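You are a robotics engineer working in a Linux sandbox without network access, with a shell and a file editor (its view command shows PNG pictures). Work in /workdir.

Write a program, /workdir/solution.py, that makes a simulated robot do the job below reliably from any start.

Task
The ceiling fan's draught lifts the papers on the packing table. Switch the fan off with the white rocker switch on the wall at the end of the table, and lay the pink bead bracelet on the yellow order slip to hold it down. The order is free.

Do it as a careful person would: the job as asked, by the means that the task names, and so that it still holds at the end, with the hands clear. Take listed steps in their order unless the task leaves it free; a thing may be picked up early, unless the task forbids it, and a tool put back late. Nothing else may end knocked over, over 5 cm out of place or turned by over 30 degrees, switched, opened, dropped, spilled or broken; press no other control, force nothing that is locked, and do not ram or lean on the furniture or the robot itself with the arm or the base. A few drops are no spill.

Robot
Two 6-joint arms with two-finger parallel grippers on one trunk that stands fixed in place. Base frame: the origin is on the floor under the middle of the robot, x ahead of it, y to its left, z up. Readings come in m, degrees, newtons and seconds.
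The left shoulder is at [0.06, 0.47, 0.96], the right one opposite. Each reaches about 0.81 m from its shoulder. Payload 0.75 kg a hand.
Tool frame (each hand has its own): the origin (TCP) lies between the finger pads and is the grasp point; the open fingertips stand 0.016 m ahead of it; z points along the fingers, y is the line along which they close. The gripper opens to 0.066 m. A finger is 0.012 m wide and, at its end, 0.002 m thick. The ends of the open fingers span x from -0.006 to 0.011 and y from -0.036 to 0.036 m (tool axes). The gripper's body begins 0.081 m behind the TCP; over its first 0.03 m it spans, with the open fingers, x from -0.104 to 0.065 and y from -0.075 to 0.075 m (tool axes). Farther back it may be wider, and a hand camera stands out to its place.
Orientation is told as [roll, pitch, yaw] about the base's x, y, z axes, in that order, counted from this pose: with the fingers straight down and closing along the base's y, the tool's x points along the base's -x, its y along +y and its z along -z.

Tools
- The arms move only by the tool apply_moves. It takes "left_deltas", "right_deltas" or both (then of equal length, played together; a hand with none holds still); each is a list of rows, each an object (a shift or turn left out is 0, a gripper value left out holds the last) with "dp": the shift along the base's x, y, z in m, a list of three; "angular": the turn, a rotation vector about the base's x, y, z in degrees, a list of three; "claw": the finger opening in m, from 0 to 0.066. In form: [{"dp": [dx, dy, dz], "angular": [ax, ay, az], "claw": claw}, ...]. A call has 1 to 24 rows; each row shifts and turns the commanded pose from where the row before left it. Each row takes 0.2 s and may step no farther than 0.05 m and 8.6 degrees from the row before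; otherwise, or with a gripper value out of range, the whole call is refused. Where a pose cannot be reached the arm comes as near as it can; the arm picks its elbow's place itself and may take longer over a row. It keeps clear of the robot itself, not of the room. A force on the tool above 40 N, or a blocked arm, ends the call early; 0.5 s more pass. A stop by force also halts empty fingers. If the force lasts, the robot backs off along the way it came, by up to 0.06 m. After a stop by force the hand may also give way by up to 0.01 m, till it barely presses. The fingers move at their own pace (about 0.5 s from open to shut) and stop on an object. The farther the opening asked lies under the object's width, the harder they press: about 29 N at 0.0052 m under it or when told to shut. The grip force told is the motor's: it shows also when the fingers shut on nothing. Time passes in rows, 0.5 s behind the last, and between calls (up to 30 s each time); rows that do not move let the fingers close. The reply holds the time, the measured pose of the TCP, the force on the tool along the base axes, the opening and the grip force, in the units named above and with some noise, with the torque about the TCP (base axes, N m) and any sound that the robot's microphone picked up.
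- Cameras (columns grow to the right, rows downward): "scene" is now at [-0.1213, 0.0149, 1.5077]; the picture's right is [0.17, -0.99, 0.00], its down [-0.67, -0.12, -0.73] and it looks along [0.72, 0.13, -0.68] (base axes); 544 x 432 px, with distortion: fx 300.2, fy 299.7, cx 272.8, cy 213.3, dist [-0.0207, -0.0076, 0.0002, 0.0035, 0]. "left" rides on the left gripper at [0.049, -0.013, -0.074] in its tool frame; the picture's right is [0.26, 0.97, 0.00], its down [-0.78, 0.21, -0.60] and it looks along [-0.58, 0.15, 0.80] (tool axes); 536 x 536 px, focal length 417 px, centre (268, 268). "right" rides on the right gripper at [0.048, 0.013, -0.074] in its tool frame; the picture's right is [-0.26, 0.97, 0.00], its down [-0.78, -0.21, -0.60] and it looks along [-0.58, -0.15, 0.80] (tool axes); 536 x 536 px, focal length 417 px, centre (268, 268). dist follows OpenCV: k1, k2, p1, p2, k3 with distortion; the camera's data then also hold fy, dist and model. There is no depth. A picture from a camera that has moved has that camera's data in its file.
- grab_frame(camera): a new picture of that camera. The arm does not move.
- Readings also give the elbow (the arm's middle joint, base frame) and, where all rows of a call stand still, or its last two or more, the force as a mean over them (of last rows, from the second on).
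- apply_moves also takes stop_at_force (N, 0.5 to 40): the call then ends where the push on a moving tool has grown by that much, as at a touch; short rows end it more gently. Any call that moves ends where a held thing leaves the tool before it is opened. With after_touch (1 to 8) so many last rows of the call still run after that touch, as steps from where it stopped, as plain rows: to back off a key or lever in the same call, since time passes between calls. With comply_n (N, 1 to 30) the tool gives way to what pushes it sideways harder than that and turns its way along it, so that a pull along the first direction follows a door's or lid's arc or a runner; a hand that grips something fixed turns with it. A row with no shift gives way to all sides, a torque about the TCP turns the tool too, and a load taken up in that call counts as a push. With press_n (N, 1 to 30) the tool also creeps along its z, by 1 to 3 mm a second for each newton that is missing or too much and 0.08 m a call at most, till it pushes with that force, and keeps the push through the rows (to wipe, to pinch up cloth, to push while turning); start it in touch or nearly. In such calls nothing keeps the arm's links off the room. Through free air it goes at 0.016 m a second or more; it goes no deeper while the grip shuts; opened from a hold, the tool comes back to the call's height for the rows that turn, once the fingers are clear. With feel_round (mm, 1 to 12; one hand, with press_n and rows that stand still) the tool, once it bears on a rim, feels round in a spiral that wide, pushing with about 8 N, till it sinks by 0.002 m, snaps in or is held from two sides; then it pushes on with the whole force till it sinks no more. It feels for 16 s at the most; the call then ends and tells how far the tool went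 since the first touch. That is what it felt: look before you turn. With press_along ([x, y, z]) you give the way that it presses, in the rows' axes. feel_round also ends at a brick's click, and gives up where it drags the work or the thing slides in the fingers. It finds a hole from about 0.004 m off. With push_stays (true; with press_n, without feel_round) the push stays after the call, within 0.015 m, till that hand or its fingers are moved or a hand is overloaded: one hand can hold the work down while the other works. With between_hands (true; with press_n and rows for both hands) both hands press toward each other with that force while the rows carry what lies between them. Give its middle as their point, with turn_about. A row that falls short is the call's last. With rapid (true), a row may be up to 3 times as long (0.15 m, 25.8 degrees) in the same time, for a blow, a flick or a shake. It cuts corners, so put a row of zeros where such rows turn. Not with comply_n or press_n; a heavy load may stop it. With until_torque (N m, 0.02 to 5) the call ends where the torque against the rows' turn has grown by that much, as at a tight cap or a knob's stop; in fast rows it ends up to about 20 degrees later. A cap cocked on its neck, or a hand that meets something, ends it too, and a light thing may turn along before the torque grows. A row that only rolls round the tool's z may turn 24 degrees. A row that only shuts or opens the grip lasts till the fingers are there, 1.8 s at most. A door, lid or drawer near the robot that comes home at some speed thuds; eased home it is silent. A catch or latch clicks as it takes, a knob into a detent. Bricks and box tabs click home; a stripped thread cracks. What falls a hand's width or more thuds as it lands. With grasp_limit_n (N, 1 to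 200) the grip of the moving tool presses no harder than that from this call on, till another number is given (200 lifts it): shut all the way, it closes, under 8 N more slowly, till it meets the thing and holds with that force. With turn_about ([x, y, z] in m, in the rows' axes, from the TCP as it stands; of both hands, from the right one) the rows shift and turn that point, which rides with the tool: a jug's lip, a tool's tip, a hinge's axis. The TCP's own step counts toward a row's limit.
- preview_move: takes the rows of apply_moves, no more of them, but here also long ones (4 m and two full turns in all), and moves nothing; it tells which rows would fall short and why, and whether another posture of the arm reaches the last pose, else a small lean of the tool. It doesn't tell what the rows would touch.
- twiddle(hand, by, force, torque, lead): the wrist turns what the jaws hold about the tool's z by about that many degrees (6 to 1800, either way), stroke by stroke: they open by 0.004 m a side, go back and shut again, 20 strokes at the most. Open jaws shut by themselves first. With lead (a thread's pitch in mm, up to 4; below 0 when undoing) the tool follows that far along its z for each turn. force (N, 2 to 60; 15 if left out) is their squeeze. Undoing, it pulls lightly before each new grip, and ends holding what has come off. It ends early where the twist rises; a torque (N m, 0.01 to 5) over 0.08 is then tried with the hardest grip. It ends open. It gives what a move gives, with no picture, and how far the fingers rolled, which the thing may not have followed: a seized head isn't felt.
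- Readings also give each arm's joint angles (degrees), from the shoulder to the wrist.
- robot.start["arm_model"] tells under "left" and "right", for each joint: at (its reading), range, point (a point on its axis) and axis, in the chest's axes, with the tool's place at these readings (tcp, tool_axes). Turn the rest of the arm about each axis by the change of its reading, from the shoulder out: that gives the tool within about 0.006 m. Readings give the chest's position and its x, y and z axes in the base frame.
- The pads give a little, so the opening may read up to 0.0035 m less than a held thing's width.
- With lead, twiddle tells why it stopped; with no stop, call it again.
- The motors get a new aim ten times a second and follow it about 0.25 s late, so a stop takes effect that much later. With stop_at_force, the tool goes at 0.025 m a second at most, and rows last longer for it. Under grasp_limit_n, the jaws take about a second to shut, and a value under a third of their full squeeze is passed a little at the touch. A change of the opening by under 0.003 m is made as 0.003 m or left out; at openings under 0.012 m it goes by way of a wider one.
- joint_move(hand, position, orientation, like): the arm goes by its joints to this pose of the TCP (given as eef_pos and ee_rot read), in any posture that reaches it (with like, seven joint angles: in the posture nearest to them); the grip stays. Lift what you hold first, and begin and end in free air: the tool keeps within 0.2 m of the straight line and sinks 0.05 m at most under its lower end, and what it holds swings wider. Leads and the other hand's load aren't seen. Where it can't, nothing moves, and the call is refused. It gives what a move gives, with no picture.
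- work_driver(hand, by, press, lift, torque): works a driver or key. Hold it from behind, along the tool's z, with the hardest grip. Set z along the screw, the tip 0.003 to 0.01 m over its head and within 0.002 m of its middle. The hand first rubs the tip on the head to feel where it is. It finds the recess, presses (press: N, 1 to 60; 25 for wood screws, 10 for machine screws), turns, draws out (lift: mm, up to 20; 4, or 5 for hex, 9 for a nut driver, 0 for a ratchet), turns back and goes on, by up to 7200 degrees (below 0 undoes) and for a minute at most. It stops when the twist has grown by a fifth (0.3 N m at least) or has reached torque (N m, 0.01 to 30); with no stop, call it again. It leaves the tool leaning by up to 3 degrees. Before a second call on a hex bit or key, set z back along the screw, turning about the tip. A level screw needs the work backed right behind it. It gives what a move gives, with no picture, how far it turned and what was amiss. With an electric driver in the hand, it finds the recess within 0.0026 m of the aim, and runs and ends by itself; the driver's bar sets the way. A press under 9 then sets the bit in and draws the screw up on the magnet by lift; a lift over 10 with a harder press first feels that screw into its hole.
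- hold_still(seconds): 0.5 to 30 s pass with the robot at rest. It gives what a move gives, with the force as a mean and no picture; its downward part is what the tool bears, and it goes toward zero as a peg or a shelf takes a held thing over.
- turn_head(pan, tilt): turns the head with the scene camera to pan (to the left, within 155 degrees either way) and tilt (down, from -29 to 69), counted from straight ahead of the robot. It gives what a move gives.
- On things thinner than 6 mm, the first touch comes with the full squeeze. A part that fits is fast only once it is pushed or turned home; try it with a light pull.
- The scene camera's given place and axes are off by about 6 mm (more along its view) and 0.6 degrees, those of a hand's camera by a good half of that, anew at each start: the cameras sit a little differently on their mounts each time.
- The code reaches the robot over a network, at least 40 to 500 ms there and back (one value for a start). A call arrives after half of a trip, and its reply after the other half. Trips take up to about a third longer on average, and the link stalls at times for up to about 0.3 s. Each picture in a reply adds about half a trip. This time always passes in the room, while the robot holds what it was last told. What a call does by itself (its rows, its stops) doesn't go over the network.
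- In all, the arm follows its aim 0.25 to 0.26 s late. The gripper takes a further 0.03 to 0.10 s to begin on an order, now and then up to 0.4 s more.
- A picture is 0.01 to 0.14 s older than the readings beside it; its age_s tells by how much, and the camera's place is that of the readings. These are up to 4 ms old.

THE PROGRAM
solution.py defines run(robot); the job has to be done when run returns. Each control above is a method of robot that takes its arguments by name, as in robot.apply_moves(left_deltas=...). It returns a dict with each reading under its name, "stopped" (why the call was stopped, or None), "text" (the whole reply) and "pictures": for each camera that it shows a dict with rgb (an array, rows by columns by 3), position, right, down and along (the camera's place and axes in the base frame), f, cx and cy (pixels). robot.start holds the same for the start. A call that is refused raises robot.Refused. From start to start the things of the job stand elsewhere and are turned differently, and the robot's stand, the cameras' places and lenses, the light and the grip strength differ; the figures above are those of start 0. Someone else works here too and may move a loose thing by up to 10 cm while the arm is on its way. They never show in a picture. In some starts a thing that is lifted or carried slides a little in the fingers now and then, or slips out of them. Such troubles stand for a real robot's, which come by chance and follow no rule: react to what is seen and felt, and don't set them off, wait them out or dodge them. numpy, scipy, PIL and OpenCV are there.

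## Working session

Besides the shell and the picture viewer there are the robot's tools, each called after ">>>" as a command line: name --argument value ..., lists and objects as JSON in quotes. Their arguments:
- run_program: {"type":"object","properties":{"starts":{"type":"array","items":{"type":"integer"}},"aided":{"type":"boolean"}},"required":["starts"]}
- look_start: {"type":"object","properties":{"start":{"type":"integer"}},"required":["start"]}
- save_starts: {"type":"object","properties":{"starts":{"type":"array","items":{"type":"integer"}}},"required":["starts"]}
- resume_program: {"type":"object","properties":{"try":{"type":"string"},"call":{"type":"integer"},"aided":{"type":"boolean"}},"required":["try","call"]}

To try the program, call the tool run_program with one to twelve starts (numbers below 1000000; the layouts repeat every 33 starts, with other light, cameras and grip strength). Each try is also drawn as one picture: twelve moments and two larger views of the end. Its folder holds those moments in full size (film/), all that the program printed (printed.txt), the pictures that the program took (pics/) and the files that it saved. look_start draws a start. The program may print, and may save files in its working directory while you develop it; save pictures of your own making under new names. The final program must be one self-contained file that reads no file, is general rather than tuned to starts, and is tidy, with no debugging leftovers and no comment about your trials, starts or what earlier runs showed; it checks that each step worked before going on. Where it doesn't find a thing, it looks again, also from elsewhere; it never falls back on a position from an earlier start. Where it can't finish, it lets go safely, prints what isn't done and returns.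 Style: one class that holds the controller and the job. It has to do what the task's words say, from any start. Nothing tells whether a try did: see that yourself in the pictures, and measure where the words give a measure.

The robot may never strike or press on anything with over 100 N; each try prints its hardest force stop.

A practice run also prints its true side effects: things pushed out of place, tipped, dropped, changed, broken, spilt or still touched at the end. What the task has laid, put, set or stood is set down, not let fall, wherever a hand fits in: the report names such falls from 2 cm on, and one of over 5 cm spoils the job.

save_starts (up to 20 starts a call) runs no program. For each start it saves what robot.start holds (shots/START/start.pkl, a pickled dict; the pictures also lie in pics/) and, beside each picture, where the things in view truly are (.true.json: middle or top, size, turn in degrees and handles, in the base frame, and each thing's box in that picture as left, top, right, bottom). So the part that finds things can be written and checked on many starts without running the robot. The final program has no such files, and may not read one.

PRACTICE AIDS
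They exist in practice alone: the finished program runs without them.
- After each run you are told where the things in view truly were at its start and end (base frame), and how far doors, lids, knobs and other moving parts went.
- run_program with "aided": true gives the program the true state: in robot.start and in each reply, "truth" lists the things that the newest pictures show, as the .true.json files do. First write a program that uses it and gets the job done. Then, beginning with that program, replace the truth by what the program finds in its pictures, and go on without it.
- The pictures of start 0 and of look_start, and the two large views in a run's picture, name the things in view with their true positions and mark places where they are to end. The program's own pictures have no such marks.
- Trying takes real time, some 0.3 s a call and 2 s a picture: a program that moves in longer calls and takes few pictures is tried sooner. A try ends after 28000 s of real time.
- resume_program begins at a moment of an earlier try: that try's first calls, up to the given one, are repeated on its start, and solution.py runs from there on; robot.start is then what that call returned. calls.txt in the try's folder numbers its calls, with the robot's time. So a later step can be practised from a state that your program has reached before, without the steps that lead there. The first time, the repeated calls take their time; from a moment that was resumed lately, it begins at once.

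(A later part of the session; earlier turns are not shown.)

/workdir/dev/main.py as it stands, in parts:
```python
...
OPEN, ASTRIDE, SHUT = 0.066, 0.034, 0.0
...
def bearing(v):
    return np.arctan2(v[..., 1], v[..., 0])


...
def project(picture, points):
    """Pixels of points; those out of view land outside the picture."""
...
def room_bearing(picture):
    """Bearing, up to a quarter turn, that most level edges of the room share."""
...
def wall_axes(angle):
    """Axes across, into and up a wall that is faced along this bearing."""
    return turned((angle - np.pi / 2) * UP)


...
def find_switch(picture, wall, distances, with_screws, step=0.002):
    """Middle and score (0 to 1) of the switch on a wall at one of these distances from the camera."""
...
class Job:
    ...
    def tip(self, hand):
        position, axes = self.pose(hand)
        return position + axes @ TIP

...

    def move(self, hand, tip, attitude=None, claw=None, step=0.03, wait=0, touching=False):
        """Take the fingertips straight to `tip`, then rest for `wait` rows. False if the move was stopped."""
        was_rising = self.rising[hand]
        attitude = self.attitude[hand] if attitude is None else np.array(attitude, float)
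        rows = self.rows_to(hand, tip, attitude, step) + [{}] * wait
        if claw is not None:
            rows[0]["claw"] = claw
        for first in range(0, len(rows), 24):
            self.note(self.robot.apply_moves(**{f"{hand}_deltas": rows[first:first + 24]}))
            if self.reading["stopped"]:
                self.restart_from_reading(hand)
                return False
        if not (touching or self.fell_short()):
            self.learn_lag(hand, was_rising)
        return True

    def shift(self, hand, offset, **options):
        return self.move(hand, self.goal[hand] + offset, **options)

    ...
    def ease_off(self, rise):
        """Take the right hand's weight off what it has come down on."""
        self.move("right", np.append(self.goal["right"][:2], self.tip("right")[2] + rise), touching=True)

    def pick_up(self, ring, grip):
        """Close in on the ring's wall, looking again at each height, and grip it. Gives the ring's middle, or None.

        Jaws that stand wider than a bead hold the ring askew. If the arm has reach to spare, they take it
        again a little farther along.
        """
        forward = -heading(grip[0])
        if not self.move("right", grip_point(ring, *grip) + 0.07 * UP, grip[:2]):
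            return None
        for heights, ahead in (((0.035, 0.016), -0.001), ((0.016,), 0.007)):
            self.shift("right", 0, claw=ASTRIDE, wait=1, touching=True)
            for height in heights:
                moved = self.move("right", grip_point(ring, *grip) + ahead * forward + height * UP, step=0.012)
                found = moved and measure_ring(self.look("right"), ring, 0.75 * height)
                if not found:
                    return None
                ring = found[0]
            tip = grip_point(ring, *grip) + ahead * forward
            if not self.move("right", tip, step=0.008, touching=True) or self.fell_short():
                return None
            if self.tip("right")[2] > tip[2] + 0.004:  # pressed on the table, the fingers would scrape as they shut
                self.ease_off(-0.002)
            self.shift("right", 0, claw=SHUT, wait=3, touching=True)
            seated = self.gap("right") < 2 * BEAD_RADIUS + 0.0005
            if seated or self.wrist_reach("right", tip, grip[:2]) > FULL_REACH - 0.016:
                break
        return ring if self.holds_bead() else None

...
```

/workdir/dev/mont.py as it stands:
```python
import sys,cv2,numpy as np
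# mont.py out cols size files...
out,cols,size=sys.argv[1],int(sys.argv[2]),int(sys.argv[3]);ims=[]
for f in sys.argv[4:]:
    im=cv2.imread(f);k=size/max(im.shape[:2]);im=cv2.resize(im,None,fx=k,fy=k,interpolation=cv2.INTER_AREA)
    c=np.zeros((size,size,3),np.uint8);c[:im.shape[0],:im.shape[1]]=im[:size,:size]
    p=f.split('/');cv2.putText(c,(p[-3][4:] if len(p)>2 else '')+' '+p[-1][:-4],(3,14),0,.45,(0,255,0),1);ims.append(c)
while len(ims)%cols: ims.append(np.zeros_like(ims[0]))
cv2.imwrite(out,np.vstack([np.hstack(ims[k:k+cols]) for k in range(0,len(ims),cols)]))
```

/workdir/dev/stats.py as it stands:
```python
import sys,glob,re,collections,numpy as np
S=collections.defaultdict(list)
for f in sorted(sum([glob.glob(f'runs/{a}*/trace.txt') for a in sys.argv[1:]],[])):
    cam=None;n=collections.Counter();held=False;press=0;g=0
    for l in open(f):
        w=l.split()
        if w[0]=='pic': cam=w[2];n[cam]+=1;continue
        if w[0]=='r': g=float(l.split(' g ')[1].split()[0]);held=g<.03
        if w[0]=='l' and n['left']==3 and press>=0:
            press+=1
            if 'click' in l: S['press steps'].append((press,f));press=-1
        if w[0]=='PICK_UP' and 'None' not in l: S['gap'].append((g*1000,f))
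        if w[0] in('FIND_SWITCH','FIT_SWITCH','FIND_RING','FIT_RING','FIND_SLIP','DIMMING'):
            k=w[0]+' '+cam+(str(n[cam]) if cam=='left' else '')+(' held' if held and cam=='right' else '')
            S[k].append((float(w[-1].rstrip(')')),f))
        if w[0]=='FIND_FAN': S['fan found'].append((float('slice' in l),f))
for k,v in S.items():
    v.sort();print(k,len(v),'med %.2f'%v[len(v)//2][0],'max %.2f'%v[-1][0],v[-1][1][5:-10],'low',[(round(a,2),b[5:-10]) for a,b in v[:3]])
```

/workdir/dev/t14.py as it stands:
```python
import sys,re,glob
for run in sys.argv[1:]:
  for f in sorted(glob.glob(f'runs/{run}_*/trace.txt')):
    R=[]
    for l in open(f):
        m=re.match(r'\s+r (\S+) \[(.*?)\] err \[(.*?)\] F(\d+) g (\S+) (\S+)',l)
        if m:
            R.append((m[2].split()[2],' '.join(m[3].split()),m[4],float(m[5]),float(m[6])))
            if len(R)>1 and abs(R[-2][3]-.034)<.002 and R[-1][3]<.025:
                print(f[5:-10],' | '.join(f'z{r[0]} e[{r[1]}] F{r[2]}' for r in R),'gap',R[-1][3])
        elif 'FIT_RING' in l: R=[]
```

```bash
cd /workdir; python3 dev/t14.py 017; python3 dev/stats.py 015 016 017
```

```text
017_start119 z749.7 e[1. 2.3 3.1] F25 | z749.6 e[3.7 0.6 3.] F21 gap 0.0111
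017_start120 z750.5 e[-0. 0.8 2.7] F15 | z750.2 e[0.8 2.5 2.4] F8 gap 0.011
017_start121 z749.7 e[0.7 -1.6 2.5] F16 | z749.7 e[2.7 -1.7 2.5] F16 gap 0.015
017_start121 z749.8 e[0.3 1.5 2.6] F15 | z749.5 e[2.2 -0.2 2.3] F19 gap 0.0109
017_start122 z750.1 e[-2.4 0.4 3.2] F28 | z750.2 e[-3.3 5.6 3.2] F20 gap 0.011
017_start123 z753.3 e[0. 1.1 1.5] F9 | z754.6 e[0.1 3. 2.7] F7 gap 0.0132
017_start123 z753.6 e[-1.7 1.3 1.8] F22 | z753.3 e[-1.7 3.9 1.5] F18 gap 0.0111
017_start124 z751.1 e[-0.5 -0.6 0.5] F17 | z751.5 e[-0.3 0.1 0.9] F14 gap 0.0111
017_start125 z752.3 e[-0.4 -0.3 3.8] F18 | z751.9 e[1.8 -1.2 3.3] F19 gap 0.0154
017_start125 z752.2 e[0.1 0.4 3.9] F18 | z751.9 e[4.1 -3.7 3.7] F18 gap 0.011
017_start126 z751.9 e[-0.7 1.1 2.6] F21 | z753.7 e[1.8 3.8 4.4] F13 gap 0.0121
017_start127 z751.2 e[-4.7 -0.2 2.] F15 | z751.3 e[-0. -7.8 2.2] F2 gap 0.011
017_start128 z753.4 e[-1.2 0.1 1.6] F12 | z753.3 e[-1.7 1. 1.5] F12 gap 0.016
017_start128 z754.4 e[-0.1 2.8 1.5] F9 | z754. e[-1.4 2.9 1.] F12 gap 0.0109
017_start129 z748.9 e[-0.2 0.6 2.] F16 | z748.6 e[2.1 -1.7 1.7] F14 gap 0.015
017_start129 z748.8 e[-1.5 -1.1 1.7] F12 | z748.7 e[1.5 -5.9 1.6] F9 gap 0.0128
017_start25 z750.2 e[1.7 2.5 6.4] F26 | z752.2 e[-0.4 0.9 3.9] F11 | z755.5 e[-0.2 1.6 7.3] F7 gap 0.0111
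FIND_SWITCH scene 23 med 0.57 max 0.73 017_start122 low [(0.45, '017_start121'), (0.51, '016_start25'), (0.51, '017_start25')]
fan found 23 med 1.00 max 1.00 017_start25 low [(1.0, '015_start22'), (1.0, '015_start24'), (1.0, '015_start25')]
FIND_SWITCH left1 23 med 0.62 max 0.71 017_start128 low [(0.47, '017_start129'), (0.48, '017_start25'), (0.49, '015_start25')]
FIT_SWITCH left1 23 med 0.99 max 1.00 017_start129 low [(0.91, '017_start126'), (0.95, '017_start121'), (0.96, '015_start22')]
FIT_SWITCH left2 207 med 0.38 max 0.55 017_start121 low [(0.15, '015_start29'), (0.17, '016_start70'), (0.17, '016_start70')]
FIT_SWITCH left3 207 med 0.24 max 0.44 016_start28 low [(0.12, '017_start124'), (0.12, '015_start22'), (0.12, '016_start25')]
press steps 23 med 5.00 max 7.00 017_start129 low [(5, '015_start24'), (5, '015_start25'), (5, '015_start28')]
DIMMING scene 23 med 0.49 max 0.59 017_start127 low [(0.35, '017_start126'), (0.41, '017_start119'), (0.41, '017_start121')]
FIND_RING scene 56 med 0.90 max 1.00 017_start127 low [(0.61, '017_start126'), (0.62, '015_start29'), (0.63, '017_start129')]
FIND_SLIP scene 56 med 0.90 max 0.94 016_start70 low [(0.58, '017_start119'), (0.62, '017_start120'), (0.7, '015_start25')]
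FIND_RING right 101 med 0.62 max 0.84 017_start123 low [(0.1, '017_start122'), (0.21, '016_start3'), (0.22, '015_start22')]
FIT_RING right 100 med 0.64 max 1.00 017_start128 low [(0.23, '015_start22'), (0.23, '016_start3'), (0.38, '016_start70')]
gap 23 med 11.00 max 15.00 015_start22 low [(10.7, '015_start25'), (10.8, '015_start24'), (10.9, '016_start69')]
FIND_RING right held 52 med 0.43 max 0.60 017_start129 low [(0.29, '017_start120'), (0.3, '017_start124'), (0.31, '016_start70')]
FIT_RING right held 52 med 0.31 max 0.41 017_start126 low [(0.19, '016_start70'), (0.21, '017_start124'), (0.22, '016_start70')]
FIND_SLIP right held 52 med 0.52 max 0.64 016_start19 low [(0.28, '017_start124'), (0.31, '017_start120'), (0.31, '017_start120')]
```

```bash
cd /workdir && cut -c1-200 runs/017_start127/trace.txt | grep -B32 -A8 "stopped in"; ls runs/017_start127/pics | grep png | tr '\n' ' '; head -3 runs/017_start121/trace.txt; cut -c1-150 runs/017_start122/trace.txt | grep -B5 "PICK_UP None"
```

```text
   r 42.0 [428.2 -94.  818.6] err [-1.6  0.1 -1.4] F7 g 0.066 0.1 ([0.386, -0.128, 0.756], 0, -81.0)
   r 43.3 [428.4 -94.6 817.2] err [-1.4 -0.5 -2.8] F6 g 0.034 0.1 ([0.378, -0.142, 0.756], 0, -81.0)
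   r 44.8 [428.5 -95.6 785.7] err [-0.4 -1.1  0.7] F7 g 0.034 0.1 ([0.378, -0.142, 0.756], 0, -81.0)
   pic 9 right
FIND_RING ([ 375.8 -135.5  753.5] 0.491)
FIT_RING ([ 375.4 -137.6  749.7] up[1.5 1.7]yaw12 0.595)
PICK_UP None
   r 46.6 [428.3 -96.1 783.5] err [-0.6 -1.5 -1.5] F6 g 0.034 0.1 ([0.378, -0.142, 0.756], 0, -81.0)
   r 49.1 [428.7 -98.9 887.8] err [-0.2 -4.3 -2.2] F10 g 0.034 0.0 ([0.378, -0.142, 0.756], 0, -81.0)
   r 52.9 [ 557.7 -471.8  949.2] err [-2.4 -1.7 -0.8] F17 g 0.066 0.1 ([0.378, -0.142, 0.756], 0, -81.0)
   pic 10 scene
FIND_RING ([ 392. -136.  756.] 0.985)
FIND_SLIP ([ 673. -160.  750.] 2.339 0.933)
PLAN_GRIP (3.459 0.576 1)
   r 57.1 [ 382.6 -153.4  894.5] err [-4.  -4.8 -1.5] F15 g 0.066 0.0 ([0.378, -0.142, 0.756], 0, -81.0)
   r 58.5 [ 382.4 -149.2  834.9] err [-4.2 -0.6 -1.1] F6 g 0.066 0.0 ([0.378, -0.142, 0.756], 0, -81.0)
   pic 11 right
FIND_RING ([ 376. -136.  756.] 0.808)
FIT_RING ([ 375.7 -134.5  753.4] up[-1.5 -0.6]yaw12 1.000)
PLAN_GRIP (3.619 0.524 1)
PLAN_ROUTE ([ 82.6 -27.1  -0. ] [195.  -36.7  -0. ])
   r 60.6 [ 390.1 -162.7  818.4] err [-1.6 -1.6 -1.4] F7 g 0.066 0.0 ([0.378, -0.142, 0.756], 0, -81.0)
   r 61.9 [ 389.7 -163.5  817.5] err [-2.  -2.4 -2.4] F5 g 0.034 0.0 ([0.378, -0.142, 0.756], 0, -81.0)
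   r 63.4 [ 391.  -164.3  784.2] err [ 0.2 -2.7 -0.6] F5 g 0.034 0.0 ([0.378, -0.142, 0.756], 0, -81.0)
   pic 12 right
FIND_RING ([ 371.7 -136.5  753.4] 0.599)
FIT_RING ([ 371.8 -134.3  752.9] up[ 1.1 -0.3]yaw12 0.595)
   r 65.0 [ 382.5 -158.7  765.3] err [-4.4  2.7 -0.1] F4 g 0.034 0.1 ([0.378, -0.142, 0.756], 0, -81.0)
   pic 13 right
FIND_RING ([ 371.8 -134.3  752.9] 0.627)
FIT_RING ([ 370.5 -133.7  752.7] up[-0.2  0.1]yaw13 0.577)
   r 66.9 [ 381.  -161.   751.2] err [-4.7 -0.2  2. ] F15 g 0.0344 1.2 ([0.378, -0.142, 0.756], 0, -81.0)
   r 68.0 [ 385.7 -168.6  751.3] err [-0.  -7.8  2.2] F2 g 0.011 33.9 ([0.375, -0.151, 0.757], 2, -65.0) !!stopped in row 1 (right hand): the force on the tool passed its limit at 43 N (the readings a
PICK_UP [ 370.5 -133.7  752.7]
   r 69.5 [ 388.7 -168.8  780. ] err [ 3.1 -0.2  3.7] F17 g 0.0108 32.1 ([0.378, -0.151, 0.784], 1, -67.0)
   r 71.2 [ 455.6 -198.6  772.9] err [-2.9 -0.1 -3.5] F16 g 0.0108 32.0 ([0.45, -0.178, 0.776], 1, -82.0)
   r 73.3 [ 565.3 -211.1  773.1] err [-0.7 -2.6 -3.2] F19 g 0.0108 32.4 ([0.562, -0.188, 0.776], 2, -89.0)
   r 75.2 [ 654.6 -195.2  773.3] err [-0.4  1.3 -3.1] F29 g 0.0108 32.1 ([0.651, -0.171, 0.776], 3, -91.0)
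   pic 14 right
FIND_RING ([ 650.2 -165.2  774.8] 0.478)
FIT_RING ([ 649.9 -163.4  772.3] up[-1.2 -3.3]yaw1 0.292)
000_left.png 000_right.png 000_scene.png 002_scene.png 004_scene.png 006_left.png 009_left.png 011_left.png 019_scene.png 023_right.png 025_scene.png 030_right.png 035_right.png 040_scene.png 044_right.png 048_right.png 051_right.png 060_right.png 062_right.png 064_right.png 066_right.png 079_scene.png    pic 0 scene
FIND_SWITCH ([ 662.5  329.6 1204.5] 0.447)
   pic 1 scene
   r 39.5 [ 415.6 -121.3  819.5] err [ 0.7 -1.4  1.1] F22 g 0.066 0.1 ([0.41, -0.079, 0.756], 0, -153.0)
   r 40.7 [ 415.3 -120.5  819.4] err [ 0.5 -0.6  1.1] F15 g 0.034 0.1 ([0.41, -0.079, 0.756], 0, -153.0)
   r 42.1 [ 413.2 -120.3  783.1] err [-0.7 -0.2 -0.2] F9 g 0.034 0.1 ([0.49, -0.044, 0.756], 0, -154.0)
   pic 9 right
FIND_RING ([430.1 -57.7 753.3] 0.099)
PICK_UP None
```

```bash
cd /workdir && cat > solution.py <<'E'
def show(r): print(r['t'], r['right_eef_pos'], r['right_ee_rot'], r['right_ft_force'], r['right_finger_gap'], r['right_grip_force'], r['stopped'])
def run(robot):
    show(robot.start)
    show(robot.apply_moves(right_deltas=[{'claw':0.0},{},{},{},{}]))
E
grep -n "68.0 s\|66.9 s" runs/017_start127/calls.txt
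```

```text
44:44 66.9 s apply_moves
45:45 68.0 s apply_moves
```

>>> resume_program --try "014_start28" --call 44

```text
start 28: the program ran to its end; ended at 63 s after 1 calls; force stops 1, the hardest at 53 N; side effects: none; picture: runs/018_start28/film.png
truly, at the start (base frame, m): fan wall switch middle [0.701, 0.418, 1.2], slid to -0.0 (shut 0.0, open 0.002); bead bracelet middle [0.415, -0.074, 0.756], turned -80.0 degrees; order slip middle [0.654, -0.166, 0.75], turned -45.0 degrees; hall door middle [0.333, 0.829, 0.999], turned to 0.0 degrees (shut 0.0, open 100.0)
truly, at the end (base frame, m): fan wall switch middle [0.701, 0.418, 1.2], slid to -0.0 (shut 0.0, open 0.002); bead bracelet middle [0.382, -0.178, 0.756], turned -71.0 degrees; order slip middle [0.654, -0.166, 0.75], turned -45.0 degrees; flower brooch middle [0.573, -0.092, 0.754], turned -135.0 degrees; gift box middle [0.668, -0.004, 0.765], turned -132.0 degrees; gift box lid middle [0.668, -0.004, 0.777], turned -132.0 degrees; paid stamp middle [0.608, 0.099, 0.785], turned -45.0 degrees; hang tag middle [0.757, -0.092, 0.75], turned -40.0 degrees; hall door middle [0.333, 0.829, 0.999], turned to 0.0 degrees (shut 0.0, open 100.0); thank you card middle [0.795, -0.23, 0.75], turned -49.0 degrees
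truly, parts that move: fan wall switch slides from 0 (shut) to 2 (open) mm: -0 at the start, -0 to 1 on the way, -0 at the end; hall door turns from 0 (shut) to 100 (open) degrees: 0 at the start, 0 to 0 on the way, 0 at the end; eyelet press lever turns from 0 (shut) to 50 (open) degrees: -0 at the start, -0 to -0 on the way, -0 at the end; eyelet press ram slides from 0 (shut) to 55 (open) mm: -0 at the start, -0 to -0 on the way, -0 at the end; bracelet drawer slides from 0 (shut) to 392 (open) mm: 0 at the start, 0 to 0 on the way, 0 at the end
61.9 [0.3743, -0.1935, 0.7648] [-0.8, 29.2, -158.0] [-12.2, -10.1, 19.2] 0.035 2.3 None
62.7 [0.377, -0.1988, 0.7648] [0.2, 29.1, -157.7] [-1.8, -0.7, 0.2] 0.0238 0.1 stopped in row 1 (right hand): the force on the tool passed its limit at 53 N (the readings are from after the stop); the commanded pose is now the measured one
```

```bash
cd /workdir && sed -i "s/,{},{},{},{}\])/,{},{},{},{}], grasp_limit_n=60)/" solution.py && tail -1 solution.py
```

```text
    show(robot.apply_moves(right_deltas=[{'claw':0.0},{},{},{},{}], grasp_limit_n=60))
```

>>> resume_program --try "014_start28" --call 44

```text
start 28: the program ran to its end; ended at 63 s after 1 calls; force stops 1, the hardest at 53 N; side effects: none; picture: runs/019_start28/film.png
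truly, at the start (base frame, m): fan wall switch middle [0.701, 0.418, 1.2], slid to -0.0 (shut 0.0, open 0.002); bead bracelet middle [0.415, -0.074, 0.756], turned -80.0 degrees; order slip middle [0.654, -0.166, 0.75], turned -45.0 degrees; hall door middle [0.333, 0.829, 0.999], turned to 0.0 degrees (shut 0.0, open 100.0)
truly, at the end (base frame, m): fan wall switch middle [0.701, 0.418, 1.2], slid to -0.0 (shut 0.0, open 0.002); bead bracelet middle [0.382, -0.178, 0.756], turned -71.0 degrees; order slip middle [0.654, -0.166, 0.75], turned -45.0 degrees; flower brooch middle [0.573, -0.092, 0.754], turned -135.0 degrees; gift box middle [0.668, -0.004, 0.765], turned -132.0 degrees; gift box lid middle [0.668, -0.004, 0.777], turned -132.0 degrees; paid stamp middle [0.608, 0.099, 0.785], turned -45.0 degrees; hang tag middle [0.757, -0.092, 0.75], turned -40.0 degrees; hall door middle [0.333, 0.829, 0.999], turned to 0.0 degrees (shut 0.0, open 100.0); thank you card middle [0.795, -0.23, 0.75], turned -49.0 degrees
truly, parts that move: fan wall switch slides from 0 (shut) to 2 (open) mm: -0 at the start, -0 to -0 on the way, -0 at the end; hall door turns from 0 (shut) to 100 (open) degrees: 0 at the start, 0 to 0 on the way, 0 at the end
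61.9 [0.3743, -0.1935, 0.7648] [-0.8, 29.2, -158.0] [-12.2, -10.1, 19.2] 0.035 2.3 None
62.7 [0.377, -0.1988, 0.7648] [0.2, 29.1, -157.7] [-1.8, -0.7, 0.2] 0.0238 0.1 stopped in row 1 (right hand): the force on the tool passed its limit at 53 N (the readings are from after the stop); the commanded pose is now the measured one
```

```bash
cd /workdir && sed -i "s/grasp_limit_n=60/grasp_limit_n=15/" solution.py && echo "    show(robot.apply_moves(right_deltas=[{'claw':0.0},{},{}], grasp_limit_n=200))" >> solution.py
```

```text
(no output)
```

>>> resume_program --try "014_start28" --call 44

```text
start 28: the program ran to its end; ended at 66 s after 2 calls; force stops 0; side effects: sold bracelet is still touched; picture: runs/020_start28/film.png
truly, at the start (base frame, m): fan wall switch middle [0.701, 0.418, 1.2], slid to -0.0 (shut 0.0, open 0.002); bead bracelet middle [0.415, -0.074, 0.756], turned -80.0 degrees; order slip middle [0.654, -0.166, 0.75], turned -45.0 degrees; hall door middle [0.333, 0.829, 0.999], turned to 0.0 degrees (shut 0.0, open 100.0)
truly, at the end (base frame, m): fan wall switch middle [0.701, 0.418, 1.2], slid to -0.0 (shut 0.0, open 0.002); bead bracelet middle [0.381, -0.176, 0.756], turned -71.0 degrees; order slip middle [0.654, -0.166, 0.75], turned -45.0 degrees; flower brooch middle [0.573, -0.092, 0.754], turned -135.0 degrees; gift box middle [0.668, -0.004, 0.765], turned -132.0 degrees; gift box lid middle [0.668, -0.004, 0.777], turned -132.0 degrees; paid stamp middle [0.608, 0.099, 0.785], turned -45.0 degrees; hang tag middle [0.757, -0.092, 0.75], turned -40.0 degrees; hall door middle [0.333, 0.829, 0.999], turned to 0.0 degrees (shut 0.0, open 100.0); thank you card middle [0.795, -0.23, 0.75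], turned -49.0 degrees
truly, parts that move: fan wall switch slides from 0 (shut) to 2 (open) mm: -0 at the start, -0 to -0 on the way, -0 at the end; hall door turns from 0 (shut) to 100 (open) degrees: 0 at the start, 0 to 0 on the way, 0 at the end
61.9 [0.3743, -0.1935, 0.7648] [-0.8, 29.2, -158.0] [-12.2, -10.1, 19.2] 0.035 2.3 None
64.7 [0.3792, -0.1998, 0.7646] [0.6, 29.1, -157.3] [-9.4, -15.0, 16.4] 0.0112 14.8 None
65.9 [0.3792, -0.1982, 0.7644] [0.3, 29.4, -157.6] [-5.1, -13.6, 16.5] 0.011 25.0 None
```

```bash
cd /workdir && cat > solution.py <<'E'
def show(r): print(r['t'], r['right_eef_pos'], r['right_ee_rot'], r['right_ft_force'], r['right_finger_gap'], r['right_grip_force'], r['stopped'])
def run(robot):
    show(robot.start)
    show(robot.apply_moves(right_deltas=[{'claw':c} for c in (.030,.026,.022,.018,.014,.010,0.0)]+[{},{}]))
E
```

```text
(no output)
```

>>> resume_program --try "014_start28" --call 44

```text
start 28: the program ran to its end; ended at 63 s after 1 calls; force stops 1, the hardest at 48 N; side effects: none; picture: runs/021_start28/film.png
truly, at the start (base frame, m): fan wall switch middle [0.701, 0.418, 1.2], slid to -0.0 (shut 0.0, open 0.002); bead bracelet middle [0.415, -0.074, 0.756], turned -80.0 degrees; order slip middle [0.654, -0.166, 0.75], turned -45.0 degrees; hall door middle [0.333, 0.829, 0.999], turned to 0.0 degrees (shut 0.0, open 100.0)
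truly, at the end (base frame, m): fan wall switch middle [0.701, 0.418, 1.2], slid to -0.0 (shut 0.0, open 0.002); bead bracelet middle [0.385, -0.176, 0.756], turned -82.0 degrees; order slip middle [0.654, -0.166, 0.75], turned -45.0 degrees; flower brooch middle [0.573, -0.092, 0.754], turned -135.0 degrees; gift box middle [0.668, -0.004, 0.765], turned -132.0 degrees; gift box lid middle [0.668, -0.004, 0.777], turned -132.0 degrees; paid stamp middle [0.608, 0.099, 0.785], turned -45.0 degrees; hang tag middle [0.757, -0.092, 0.75], turned -40.0 degrees; hall door middle [0.333, 0.829, 0.999], turned to 0.0 degrees (shut 0.0, open 100.0); thank you card middle [0.795, -0.23, 0.75], turned -49.0 degrees
truly, parts that move: fan wall switch slides from 0 (shut) to 2 (open) mm: -0 at the start, -0 to -0 on the way, -0 at the end; hall door turns from 0 (shut) to 100 (open) degrees: 0 at the start, 0 to 0 on the way, 0 at the end
61.9 [0.3743, -0.1935, 0.7648] [-0.8, 29.2, -158.0] [-12.2, -10.1, 19.2] 0.035 2.3 None
63.4 [0.3773, -0.1993, 0.7647] [-0.1, 29.3, -158.5] [-0.5, 2.4, -1.1] 0.0187 0.1 stopped in row 5 (right hand): the force on the tool passed its limit at 48 N (the readings are from after the stop); the commanded pose is now the measured one
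```

```bash
cd /workdir && python3 - <<'E'
s=open('dev/main.py').read()
def rep(a,b):
    global s
    assert s.count(a)==1,(s.count(a),a)
    s=s.replace(a,b)
rep("step=0.03, wait=0, touching=False):","step=0.03, wait=0, touching=False, **limits):")
rep('''rows[first:first + 24]}))''','''rows[first:first + 24]}, **limits))''')
rep('''            if self.tip("right")[2] > tip[2] + 0.004:  # pressed on the table, the fingers would scrape as they shut
                self.ease_off(-0.002)
            self.shift("right", 0, claw=SHUT, wait=3, touching=True)
''','''            self.pinch()
''')
rep('''    def pick_up(self, ring, grip):
''','''    def pinch(self):
        """Shut the right hand lightly, then firmly: a finger that sticks on the table would jerk it aside."""
        if self.tip("right")[2] > self.goal["right"][2] + 0.004:
            self.ease_off(-0.002)
        for newtons in (15, 200):
            self.shift("right", 0, claw=SHUT, wait=2, touching=True, grasp_limit_n=newtons)

    def pick_up(self, ring, grip):
''')
open('dev/main.py','w').write(s)
E
cat dev/main.py dev/spy.py > solution.py
cat runs/017_start121/pics/002_scene*.json | head -c 900; echo; ls runs/017_start121/pics | head; nproc
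```

```text
{"position": [-0.1207, 0.0458, 1.5388], "right": [0.4692, -0.8831, 0.0], "down": [-0.3592, -0.1909, -0.9135], "along": [0.8067, 0.4286, -0.4068], "f": 278.7, "cx": 272.8, "cy": 213.3, "fy": 278.3, "dist": [-0.0207, -0.0076, 0.0002, 0.0035, 0], "model": "radial", "age_s": 0.046}
000_left.json
000_left.png
000_right.json
000_right.png
000_scene.json
000_scene.png
002_scene.json
002_scene.png
004_scene.json
004_scene.png
2
```

```bash
cd /workdir && cat > dev/t15.py <<'E'
import sys,glob,json,re; sys.path.insert(0,'dev')
from main import *
from multiprocessing import Pool
cv2.setNumThreads(1)
def load(p):
    d=json.load(open(p[:-4]+'.json')); d={k:(np.array(v) if isinstance(v,list) else v) for k,v in d.items()}
    d['rgb']=cv2.imread(p)[...,::-1].copy(); d['seen']=np.ones(d['rgb'].shape[:2],np.float32); return d
def best(p):
    pan=bearing(p['along']); A=room_bearing(p)+np.radians([-180,-90,0,90])
    return max((find_switch(p,wall_axes(a),np.geomspace(.55,1.2,16),True) for a in A if np.cos(a-pan)>.45),key=lambda o:o[1])
def one(r):
    out=[r[5:]]
    for n in ('002','000'):
        p=load(f'{r}/pics/{n}_scene.png'); m,s=best(p)
        cv2.circle(p['seen'],tuple(int(v) for v in project(p,m)),30,0,-1); m2,s2=best(p)
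        out+=[s,s2,m,m2]
    return out
R={re.sub('.*start','',r):r for r in sorted(glob.glob('runs/01[034567]_*'))}
with Pool(2) as P: O=P.map(one,list(R.values()))
np.set_printoptions(precision=2,suppress=True)
print(len(O))
for o in sorted(O,key=lambda o:o[1])[:8]: print(o[0],'%.2f false %.2f'%(o[1],o[2]),o[3],'| start view %.2f false %.2f'%(o[5],o[6]),o[7])
print('false max',sorted([(round(float(o[2]),2),o[0],o[4]) for o in O],key=lambda x:-x[0])[:3],sorted([(round(float(o[6]),2),o[0],o[8]) for o in O],key=lambda x:-x[0])[:3])
print('disagree',[(o[0],round(float(o[5]),2)) for o in O if np.linalg.norm(o[3]-o[7])>.1])
print('start view low',sorted(round(float(o[5]),2) for o in O)[:10])
E
time python3 dev/t15.py; python3 dev/mont.py dev/m.png 2 544 runs/017_start121/pics/002_scene.png runs/017_start122/pics/002_scene.png
```

```text
50
017_start121 0.45 false 0.27 [0.66 0.33 1.2 ] | start view 0.54 false 0.24 [0.67 0.33 1.2 ]
013_start81 0.48 false 0.25 [0.63 0.34 1.2 ] | start view 0.58 false 0.25 [0.62 0.34 1.2 ]
010_start13 0.48 false 0.29 [0.67 0.38 1.21] | start view 0.71 false 0.30 [0.67 0.39 1.22]
010_start10 0.51 false 0.24 [0.72 0.37 1.19] | start view 0.58 false 0.31 [0.71 0.36 1.19]
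017_start25 0.51 false 0.28 [0.61 0.41 1.18] | start view 0.67 false 0.26 [0.6  0.4  1.19]
014_start30 0.52 false 0.27 [0.64 0.35 1.2 ] | start view 0.67 false 0.27 [0.64 0.35 1.2 ]
017_start125 0.52 false 0.25 [0.71 0.35 1.21] | start view 0.60 false 0.32 [0.7  0.35 1.21]
014_start21 0.52 false 0.29 [0.63 0.35 1.19] | start view 0.57 false 0.27 [0.63 0.35 1.2 ]
false max [(0.33, '014_start27', array([0.76, 0.56, 1.16])), (0.33, '017_start120', array([0.69, 0.47, 1.14])), (0.31, '010_start12', array([0.74, 0.47, 1.16]))] [(0.35, '010_start8', array([ 0.39, -0.2 ,  1.4 ])), (0.35, '013_start76', array([ 0.38, -0.2 ,  1.4 ])), (0.33, '014_start26', array([ 0.38, -0.2 ,  1.4 ]))]
disagree []
start view low [0.53, 0.54, 0.55, 0.56, 0.56, 0.56, 0.57, 0.57, 0.57, 0.58]
real	4m49.369s
user	7m36.443s
sys	0m46.599s
```

View /workdir/dev/m.png

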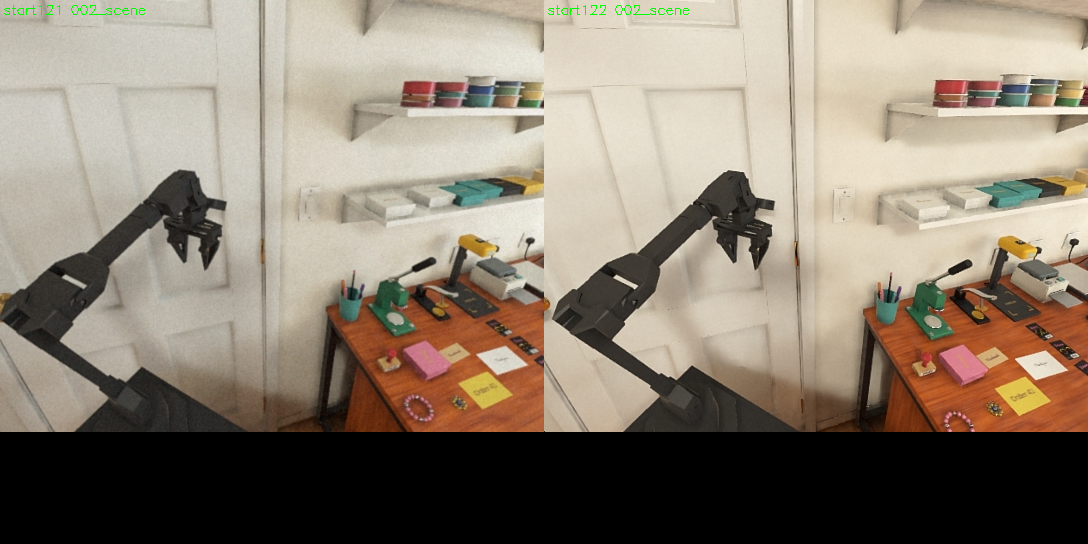

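>>> run_program --starts '[25,28,127,99,100,101,102,103]' --aided true

```text
start 25: the program ran to its end; ended at 134 s after 94 calls; force stops 0; side effects: none; picture: runs/022_start25/film.png
truly, at the start (base frame, m): fan wall switch middle [0.595, 0.383, 1.2], slid to -0.0 (shut 0.0, open 0.002); bead bracelet middle [0.389, -0.014, 0.756], turned -66.0 degrees; order slip middle [0.548, -0.202, 0.75], turned -45.0 degrees; hall door middle [0.227, 0.794, 0.999], turned to 0.0 degrees (shut 0.0, open 100.0); gift box middle [0.613, 0.156, 1.235], turned -45.0 degrees
truly, at the end (base frame, m): fan wall switch middle [0.595, 0.383, 1.2], slid to -0.0 (shut 0.0, open 0.002); bead bracelet middle [0.55, -0.202, 0.757], turned -93.0 degrees; order slip middle [0.552, -0.199, 0.75], turned -45.0 degrees; hall door middle [0.227, 0.794, 0.999], turned to 0.0 degrees (shut 0.0, open 100.0); gift box middle [0.613, 0.156, 1.235], turned -45.0 degrees
truly, parts that move: fan wall switch slides from 0 (shut) to 2 (open) mm: -0 at the start, -0 to 1.8 on the way, -0 at the end; hall door turns from 0 (shut) to 100 (open) degrees: 0 at the start, 0 to 0 on the way, 0 at the end; eyelet press lever turns from 0 (shut) to 50 (open) degrees: -0 at the start, -0 to -0 on the way, -0 at the end; eyelet press ram slides from 0 (shut) to 55 (open) mm: -0 at the start, -0 to -0 on the way, -0 at the end; seal embosser handle turns from 0 (shut) to 18 (open) degrees: -0 at the start, -0 to -0 on the way, -0 at the end
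Fmax 28 picks 2 | !!heard: click DIMMING 0.453 The fan is off. The bracelet lies on the slip.

start 28: the program ran to its end; ended at 77 s after 54 calls; force stops 0; side effects: none; picture: runs/022_start28/film.png
truly, at the start (base frame, m): fan wall switch middle [0.701, 0.418, 1.2], slid to -0.0 (shut 0.0, open 0.002); bead bracelet middle [0.415, -0.074, 0.756], turned -80.0 degrees; order slip middle [0.654, -0.166, 0.75], turned -45.0 degrees; hall door middle [0.333, 0.829, 0.999], turned to 0.0 degrees (shut 0.0, open 100.0)
truly, at the end (base frame, m): fan wall switch middle [0.701, 0.418, 1.2], slid to -0.0 (shut 0.0, open 0.002); bead bracelet middle [0.656, -0.17, 0.757], turned -94.0 degrees; order slip middle [0.654, -0.166, 0.75], turned -45.0 degrees; hall door middle [0.333, 0.829, 0.999], turned to 0.0 degrees (shut 0.0, open 100.0)
truly, parts that move: fan wall switch slides from 0 (shut) to 2 (open) mm: -0 at the start, -0 to 1.4 on the way, -0 at the end; hall door turns from 0 (shut) to 100 (open) degrees: 0 at the start, 0 to 0 on the way, 0 at the end; eyelet press lever turns from 0 (shut) to 50 (open) degrees: -0 at the start, -0 to -0 on the way, -0 at the end; eyelet press ram slides from 0 (shut) to 55 (open) mm: -0 at the start, -0 to -0 on the way, -0 at the end; seal embosser handle turns from 0 (shut) to 18 (open) degrees: -0 at the start, -0 to -0 on the way, -0 at the end
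Fmax 31 picks 1 | !!heard: click DIMMING 0.475 The fan is off. The bracelet lies on the slip.

start 127: the program ran to its end; ended at 105 s after 66 calls; force stops 0; side effects: none; picture: runs/022_start127/film.png
truly, at the start (base frame, m): fan wall switch middle [0.701, 0.418, 1.2], slid to -0.0 (shut 0.0, open 0.002); bead bracelet middle [0.415, -0.074, 0.756], turned -80.0 degrees; order slip middle [0.654, -0.166, 0.75], turned -45.0 degrees; hall door middle [0.333, 0.829, 0.999], turned to 0.0 degrees (shut 0.0, open 100.0)
truly, at the end (base frame, m): fan wall switch middle [0.701, 0.418, 1.2], slid to -0.0 (shut 0.0, open 0.002); bead bracelet middle [0.657, -0.169, 0.757], turned -91.0 degrees; order slip middle [0.653, -0.167, 0.75], turned -45.0 degrees; hall door middle [0.333, 0.829, 0.999], turned to 0.0 degrees (shut 0.0, open 100.0)
truly, parts that move: fan wall switch slides from 0 (shut) to 2 (open) mm: -0 at the start, -0 to 1.8 on the way, -0 at the end; hall door turns from 0 (shut) to 100 (open) degrees: 0 at the start, 0 to 0 on the way, 0 at the end; eyelet press lever turns from 0 (shut) to 50 (open) degrees: -0 at the start, -0 to -0 on the way, -0 at the end; eyelet press ram slides from 0 (shut) to 55 (open) mm: -0 at the start, -0 to -0 on the way, -0 at the end; seal embosser handle turns from 0 (shut) to 18 (open) degrees: -0 at the start, -0 to -0 on the way, -0 at the end
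Fmax 32 picks 2 | !!heard: click DIMMING 0.584 The fan is off. The bracelet lies on the slip.

start 99: the program ran to its end; ended at 117 s after 62 calls; force stops 0; side effects: none; picture: runs/022_start99/film.png
truly, at the start (base frame, m): fan wall switch middle [0.701, 0.418, 1.2], slid to -0.0 (shut 0.0, open 0.002); bead bracelet middle [0.431, -0.056, 0.756], turned -98.0 degrees; order slip middle [0.654, -0.166, 0.75], turned -45.0 degrees; hall door middle [0.333, 0.829, 0.999], turned to 0.0 degrees (shut 0.0, open 100.0)
truly, at the end (base frame, m): fan wall switch middle [0.701, 0.418, 1.2], slid to -0.0 (shut 0.0, open 0.002); bead bracelet middle [0.652, -0.168, 0.757], turned -107.0 degrees; order slip middle [0.654, -0.167, 0.75], turned -45.0 degrees; hall door middle [0.333, 0.829, 0.999], turned to 0.0 degrees (shut 0.0, open 100.0)
truly, parts that move: fan wall switch slides from 0 (shut) to 2 (open) mm: -0 at the start, -0 to 1.9 on the way, -0 at the end; hall door turns from 0 (shut) to 100 (open) degrees: 0 at the start, 0 to 0 on the way, 0 at the end; eyelet press lever turns from 0 (shut) to 50 (open) degrees: -0 at the start, -0 to -0 on the way, -0 at the end; eyelet press ram slides from 0 (shut) to 55 (open) mm: -0 at the start, -0 to -0 on the way, -0 at the end; seal embosser handle turns from 0 (shut) to 18 (open) degrees: -0 at the start, -0 to -0 on the way, -0 at the end
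Fmax 33 picks 1 | !!heard: click DIMMING 0.583 The fan is off. The bracelet lies on the slip.

start 100: the program ran to its end; ended at 81 s after 55 calls; force stops 0; side effects: none; picture: runs/022_start100/film.png
truly, at the start (base frame, m): fan wall switch middle [0.701, 0.348, 1.2], slid to -0.0 (shut 0.0, open 0.002); bead bracelet middle [0.462, -0.107, 0.756], turned 141.0 degrees; order slip middle [0.654, -0.237, 0.75], turned -45.0 degrees; hall door middle [0.333, 0.759, 0.999], turned to 0.0 degrees (shut 0.0, open 100.0)
truly, at the end (base frame, m): fan wall switch middle [0.701, 0.348, 1.2], slid to -0.0 (shut 0.0, open 0.002); bead bracelet middle [0.651, -0.241, 0.757], turned 146.0 degrees; order slip middle [0.654, -0.237, 0.75], turned -45.0 degrees; hall door middle [0.333, 0.759, 0.999], turned to 0.0 degrees (shut 0.0, open 100.0)
truly, parts that move: fan wall switch slides from 0 (shut) to 2 (open) mm: -0 at the start, -0 to 1.4 on the way, -0 at the end; hall door turns from 0 (shut) to 100 (open) degrees: 0 at the start, 0 to 0 on the way, 0 at the end; eyelet press lever turns from 0 (shut) to 50 (open) degrees: -0 at the start, -0 to -0 on the way, -0 at the end; eyelet press ram slides from 0 (shut) to 55 (open) mm: -0 at the start, -0 to -0 on the way, -0 at the end; bracelet drawer slides from 0 (shut) to 392 (open) mm: 0 at the start, 0 to 0 on the way, 0 at the end; seal embosser handle turns from 0 (shut) to 18 (open) degrees: -0 at the start, -0 to -0 on the way, -0 at the end
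Fmax 30 picks 1 | !!heard: click DIMMING 0.493 The fan is off. The bracelet lies on the slip.

start 101: the program ran to its end; ended at 81 s after 56 calls; force stops 0; side effects: none; picture: runs/022_start101/film.png
truly, at the start (base frame, m): fan wall switch middle [0.63, 0.348, 1.2], slid to -0.0 (shut 0.0, open 0.002); bead bracelet middle [0.46, -0.049, 0.756], turned -69.0 degrees; order slip middle [0.583, -0.237, 0.75], turned -45.0 degrees; hall door middle [0.263, 0.759, 0.999], turned to 0.0 degrees (shut 0.0, open 100.0)
truly, at the end (base frame, m): fan wall switch middle [0.63, 0.348, 1.2], slid to -0.0 (shut 0.0, open 0.002); bead bracelet middle [0.586, -0.238, 0.757], turned -91.0 degrees; order slip middle [0.583, -0.237, 0.75], turned -45.0 degrees; hall door middle [0.263, 0.759, 0.999], turned to 0.0 degrees (shut 0.0, open 100.0)
truly, parts that move: fan wall switch slides from 0 (shut) to 2 (open) mm: -0 at the start, -0 to 1.4 on the way, -0 at the end; hall door turns from 0 (shut) to 100 (open) degrees: 0 at the start, 0 to 0 on the way, 0 at the end; eyelet press lever turns from 0 (shut) to 50 (open) degrees: -0 at the start, -0 to -0 on the way, -0 at the end; eyelet press ram slides from 0 (shut) to 55 (open) mm: -0 at the start, -0 to -0 on the way, -0 at the end; seal embosser handle turns from 0 (shut) to 18 (open) degrees: -0 at the start, -0 to -0 on the way, -0 at the end
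Fmax 22 picks 1 | !!heard: click DIMMING 0.568 The fan is off. The bracelet lies on the slip.

start 102: the program ran to its end; ended at 103 s after 66 calls; force stops 0; side effects: none; picture: runs/022_start102/film.png
truly, at the start (base frame, m): fan wall switch middle [0.701, 0.418, 1.2], slid to -0.0 (shut 0.0, open 0.002); bead bracelet middle [0.436, -0.057, 0.756], turned 136.0 degrees; order slip middle [0.654, -0.166, 0.75], turned -45.0 degrees; hall door middle [0.333, 0.829, 0.999], turned to 0.0 degrees (shut 0.0, open 100.0)
truly, at the end (base frame, m): fan wall switch middle [0.701, 0.418, 1.2], slid to -0.0 (shut 0.0, open 0.002); bead bracelet middle [0.651, -0.17, 0.757], turned 150.0 degrees; order slip middle [0.654, -0.166, 0.75], turned -45.0 degrees; hall door middle [0.333, 0.829, 0.999], turned to 0.0 degrees (shut 0.0, open 100.0)
truly, parts that move: fan wall switch slides from 0 (shut) to 2 (open) mm: -0 at the start, -0 to 1.7 on the way, -0 at the end; hall door turns from 0 (shut) to 100 (open) degrees: 0 at the start, 0 to 0 on the way, 0 at the end; eyelet press lever turns from 0 (shut) to 50 (open) degrees: -0 at the start, -0 to -0 on the way, -0 at the end; eyelet press ram slides from 0 (shut) to 55 (open) mm: -0 at the start, -0 to -0 on the way, -0 at the end; seal embosser handle turns from 0 (shut) to 18 (open) degrees: -0 at the start, -0 to -0 on the way, -0 at the end
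Fmax 27 picks 2 | !!heard: click DIMMING 0.478 The fan is off. The bracelet lies on the slip.

start 103: the program ran to its end; ended at 87 s after 60 calls; force stops 0; side effects: none; picture: runs/022_start103/film.png
truly, at the start (base frame, m): fan wall switch middle [0.63, 0.348, 1.2], slid to -0.0 (shut 0.0, open 0.002); bead bracelet middle [0.457, -0.057, 0.756], turned 160.0 degrees; order slip middle [0.583, -0.237, 0.75], turned -45.0 degrees; hall door middle [0.263, 0.759, 0.999], turned to 0.0 degrees (shut 0.0, open 100.0)
truly, at the end (base frame, m): fan wall switch middle [0.63, 0.348, 1.2], slid to -0.0 (shut 0.0, open 0.002); bead bracelet middle [0.581, -0.239, 0.757], turned 147.0 degrees; order slip middle [0.583, -0.237, 0.75], turned -45.0 degrees; hall door middle [0.263, 0.759, 0.999], turned to 0.0 degrees (shut 0.0, open 100.0)
truly, parts that move: fan wall switch slides from 0 (shut) to 2 (open) mm: -0 at the start, -0 to 2.3 on the way, -0 at the end; hall door turns from 0 (shut) to 100 (open) degrees: 0 at the start, 0 to 0 on the way, 0 at the end; eyelet press lever turns from 0 (shut) to 50 (open) degrees: -0 at the start, -0 to -0 on the way, -0 at the end; eyelet press ram slides from 0 (shut) to 55 (open) mm: -0 at the start, -0 to -0 on the way, -0 at the end; seal embosser handle turns from 0 (shut) to 18 (open) degrees: -0 at the start, -0 to -0 on the way, -0 at the end
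Fmax 27 picks 1 | !!heard: click DIMMING 0.455 The fan is off. The bracelet lies on the slip.
```

```bash
cd /workdir && for f in runs/022_*/trace.txt; do echo $f; grep -B3 -A1 "PICK_UP \[" $f | grep -v PICK| cut -c1-130; done; python3 dev/t14.py 022 | awk '{print $1,$NF}' | tr '\n' ' '
```

```text
runs/022_start100/trace.txt
   r 46.6 [ 462.9 -138.4  751.5] err [-0.6 -0.6  1.9] F13 g 0.0338 0.1 ([0.462, -0.107, 0.756], 0, 141.0)
   r 49.2 [ 463.7 -135.2  751.2] err [0.1 2.6 1.6] F6 g 0.0112 12.6 ([0.453, -0.104, 0.756], 0, 158.0)
   r 50.7 [ 463.6 -135.3  751.2] err [0.  2.6 1.6] F7 g 0.0109 32.9 ([0.453, -0.104, 0.756], 0, 157.0)
   r 52.1 [ 463.5 -135.1  776.6] err [-0.1  0.1  0.4] F11 g 0.0109 33.1 ([0.454, -0.104, 0.781], 1, 157.0)
runs/022_start101/trace.txt
   r 45.5 [476.7 -70.2 752.5] err [-0.3  1.6  1.8] F14 g 0.0342 0.2 ([0.46, -0.049, 0.756], 0, -69.0)
   r 47.7 [474.6 -68.3 752.4] err [-2.4  3.5  1.7] F8 g 0.0115 12.5 ([0.451, -0.049, 0.756], 0, -53.0)
   r 49.1 [474.7 -68.3 752.4] err [-2.3  3.5  1.7] F9 g 0.0115 12.7 ([0.451, -0.049, 0.756], 0, -53.0)
   r 51.0 [469.9 -74.2 772.1] err [-4.8 -5.9 -5.3] F11 g 0.0112 20.7 ([0.447, -0.054, 0.776], 2, -54.0)
runs/022_start102/trace.txt
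   r 67.1 [512.2 -76.6 750. ] err [1.2 0.9 3.8] F15 g 0.0339 0.0 ([0.501, -0.032, 0.756], 0, 137.0)
   r 69.4 [511.9 -77.2 750. ] err [0.9 0.3 3.7] F3 g 0.0113 13.8 ([0.494, -0.032, 0.757], 1, 153.0)
   r 70.9 [512.1 -77.2 750.1] err [1.1 0.2 3.8] F7 g 0.0109 24.8 ([0.494, -0.033, 0.757], 1, 153.0)
   r 72.4 [512.3 -77.3 776.9] err [ 0.2 -0.1  1.8] F9 g 0.0109 24.8 ([0.495, -0.033, 0.784], 0, 153.0)
runs/022_start103/trace.txt
   r 54.9 [458.1 -84.1 751.2] err [-0.1  0.6  2.6] F19 g 0.0342 0.0 ([0.456, -0.052, 0.756], 0, 162.0)
   r 57.1 [459.  -82.1 751. ] err [0.7 2.6 2.4] F24 g 0.0112 13.1 ([0.466, -0.048, 0.756], 0, 145.0)
   r 58.5 [458.7 -81.8 750.9] err [0.4 3.  2.3] F19 g 0.0109 28.0 ([0.465, -0.048, 0.756], 0, 145.0)
   r 60.0 [457.5 -82.  775.9] err [-1.3 -0.2 -0.1] F11 g 0.0109 28.5 ([0.465, -0.048, 0.781], 1, 145.0)
runs/022_start127/trace.txt
   r 67.8 [ 372.3 -169.2  751.4] err [-3.9 -0.5  2.3] F22 g 0.0346 1.8 ([0.37, -0.149, 0.756], 0, -83.0)
   r 72.0 [ 376.9 -175.3  751. ] err [ 0.7 -6.7  2. ] F21 g 0.0113 14.9 ([0.366, -0.158, 0.756], 0, -69.0)
   r 73.5 [ 376.8 -172.3  751. ] err [ 0.6 -3.7  1.9] F15 g 0.0108 32.7 ([0.366, -0.155, 0.756], 1, -68.0)
   r 75.0 [ 377.4 -175.2  776.3] err [ 0.6 -2.8  0.3] F18 g 0.0108 32.9 ([0.365, -0.158, 0.781], 0, -68.0)
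runs/022_start25/trace.txt
   r 59.0 [398.7 -46.9 749.9] err [-0.2  0.5  1.7] F20 g 0.034 0.1 ([0.384, -0.014, 0.756], 0, -60.0)
   r 61.6 [397.  -47.8 749.5] err [-1.9 -0.4  1.3] F11 g 0.0129 13.4 ([0.39, -0.013, 0.757], 2, -74.0)
   r 63.1 [397.  -47.7 749.5] err [-1.9 -0.3  1.3] F11 g 0.0129 33.0 ([0.39, -0.013, 0.757], 2, -74.0)
   r 64.6 [395.5 -49.5 772.4] err [-1.6 -1.8 -2. ] F19 g 0.0129 32.9 ([0.389, -0.014, 0.78], 2, -74.0)
--
   r 100.3 [ 550.7 -179.9  751.1] err [-0.   0.5  0.9] F17 g 0.034 0.6 ([0.543, -0.208, 0.757], 0, -89.0)
   r 102.9 [ 552.6 -178.4  750.8] err [1.9 2.  0.6] F7 g 0.0115 13.1 ([0.536, -0.205, 0.757], 2, -105.0)
   r 104.4 [ 552.5 -178.3  750.8] err [1.7 2.1 0.6] F16 g 0.0111 32.7 ([0.536, -0.205, 0.757], 2, -105.0)
   r 106.4 [ 551.1 -177.7  776.9] err [-1.4  0.6  1. ] F9 g 0.0111 30.1 ([0.535, -0.204, 0.781], 3, -104.0)
runs/022_start28/trace.txt
   r 44.1 [422.  -92.  752.5] err [-1.9  1.5  3.3] F25 g 0.0345 1.7 ([0.415, -0.074, 0.756], 0, -80.0)
   r 46.7 [425.3 -91.3 752.2] err [1.4 2.2 2.9] F14 g 0.012 13.7 ([0.41, -0.075, 0.756], 0, -69.0)
   r 48.1 [425.4 -91.2 752.2] err [1.5 2.3 2.9] F13 g 0.0115 24.7 ([0.41, -0.075, 0.756], 0, -69.0)
   r 49.5 [424.  -95.3 776.8] err [-1.5 -4.1 -0.4] F11 g 0.0115 24.8 ([0.408, -0.078, 0.78], 1, -69.0)
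runs/022_start99/trace.txt
   r 71.8 [439.4 -75.7 752.8] err [0.7 0.7 3.7] F21 g 0.0347 0.8 ([0.427, -0.052, 0.756], 0, -93.0)
   r 74.6 [440.4 -72.5 752.7] err [1.7 3.9 3.6] F8 g 0.0152 16.3 ([0.432, -0.047, 0.757], 2, -99.0)
   r 76.4 [440.7 -72.6 752.7] err [2.1 3.8 3.6] F10 g 0.0148 27.0 ([0.432, -0.047, 0.757], 2, -99.0)
   r 78.4 [440.6 -72.8 776.1] err [-0.1 -0.2 -1.5] F10 g 0.0148 27.1 ([0.432, -0.047, 0.781], 1, -99.0)
022_start100 0.0112 022_start101 0.0115 022_start102 0.0113 022_start103 0.0154 022_start103 0.0112 022_start127 0.0113 022_start25 0.0159 022_start25 0.0129 022_start25 0.0115 022_start28 0.012 022_start99 0.0137 022_start99 0.0152 
```

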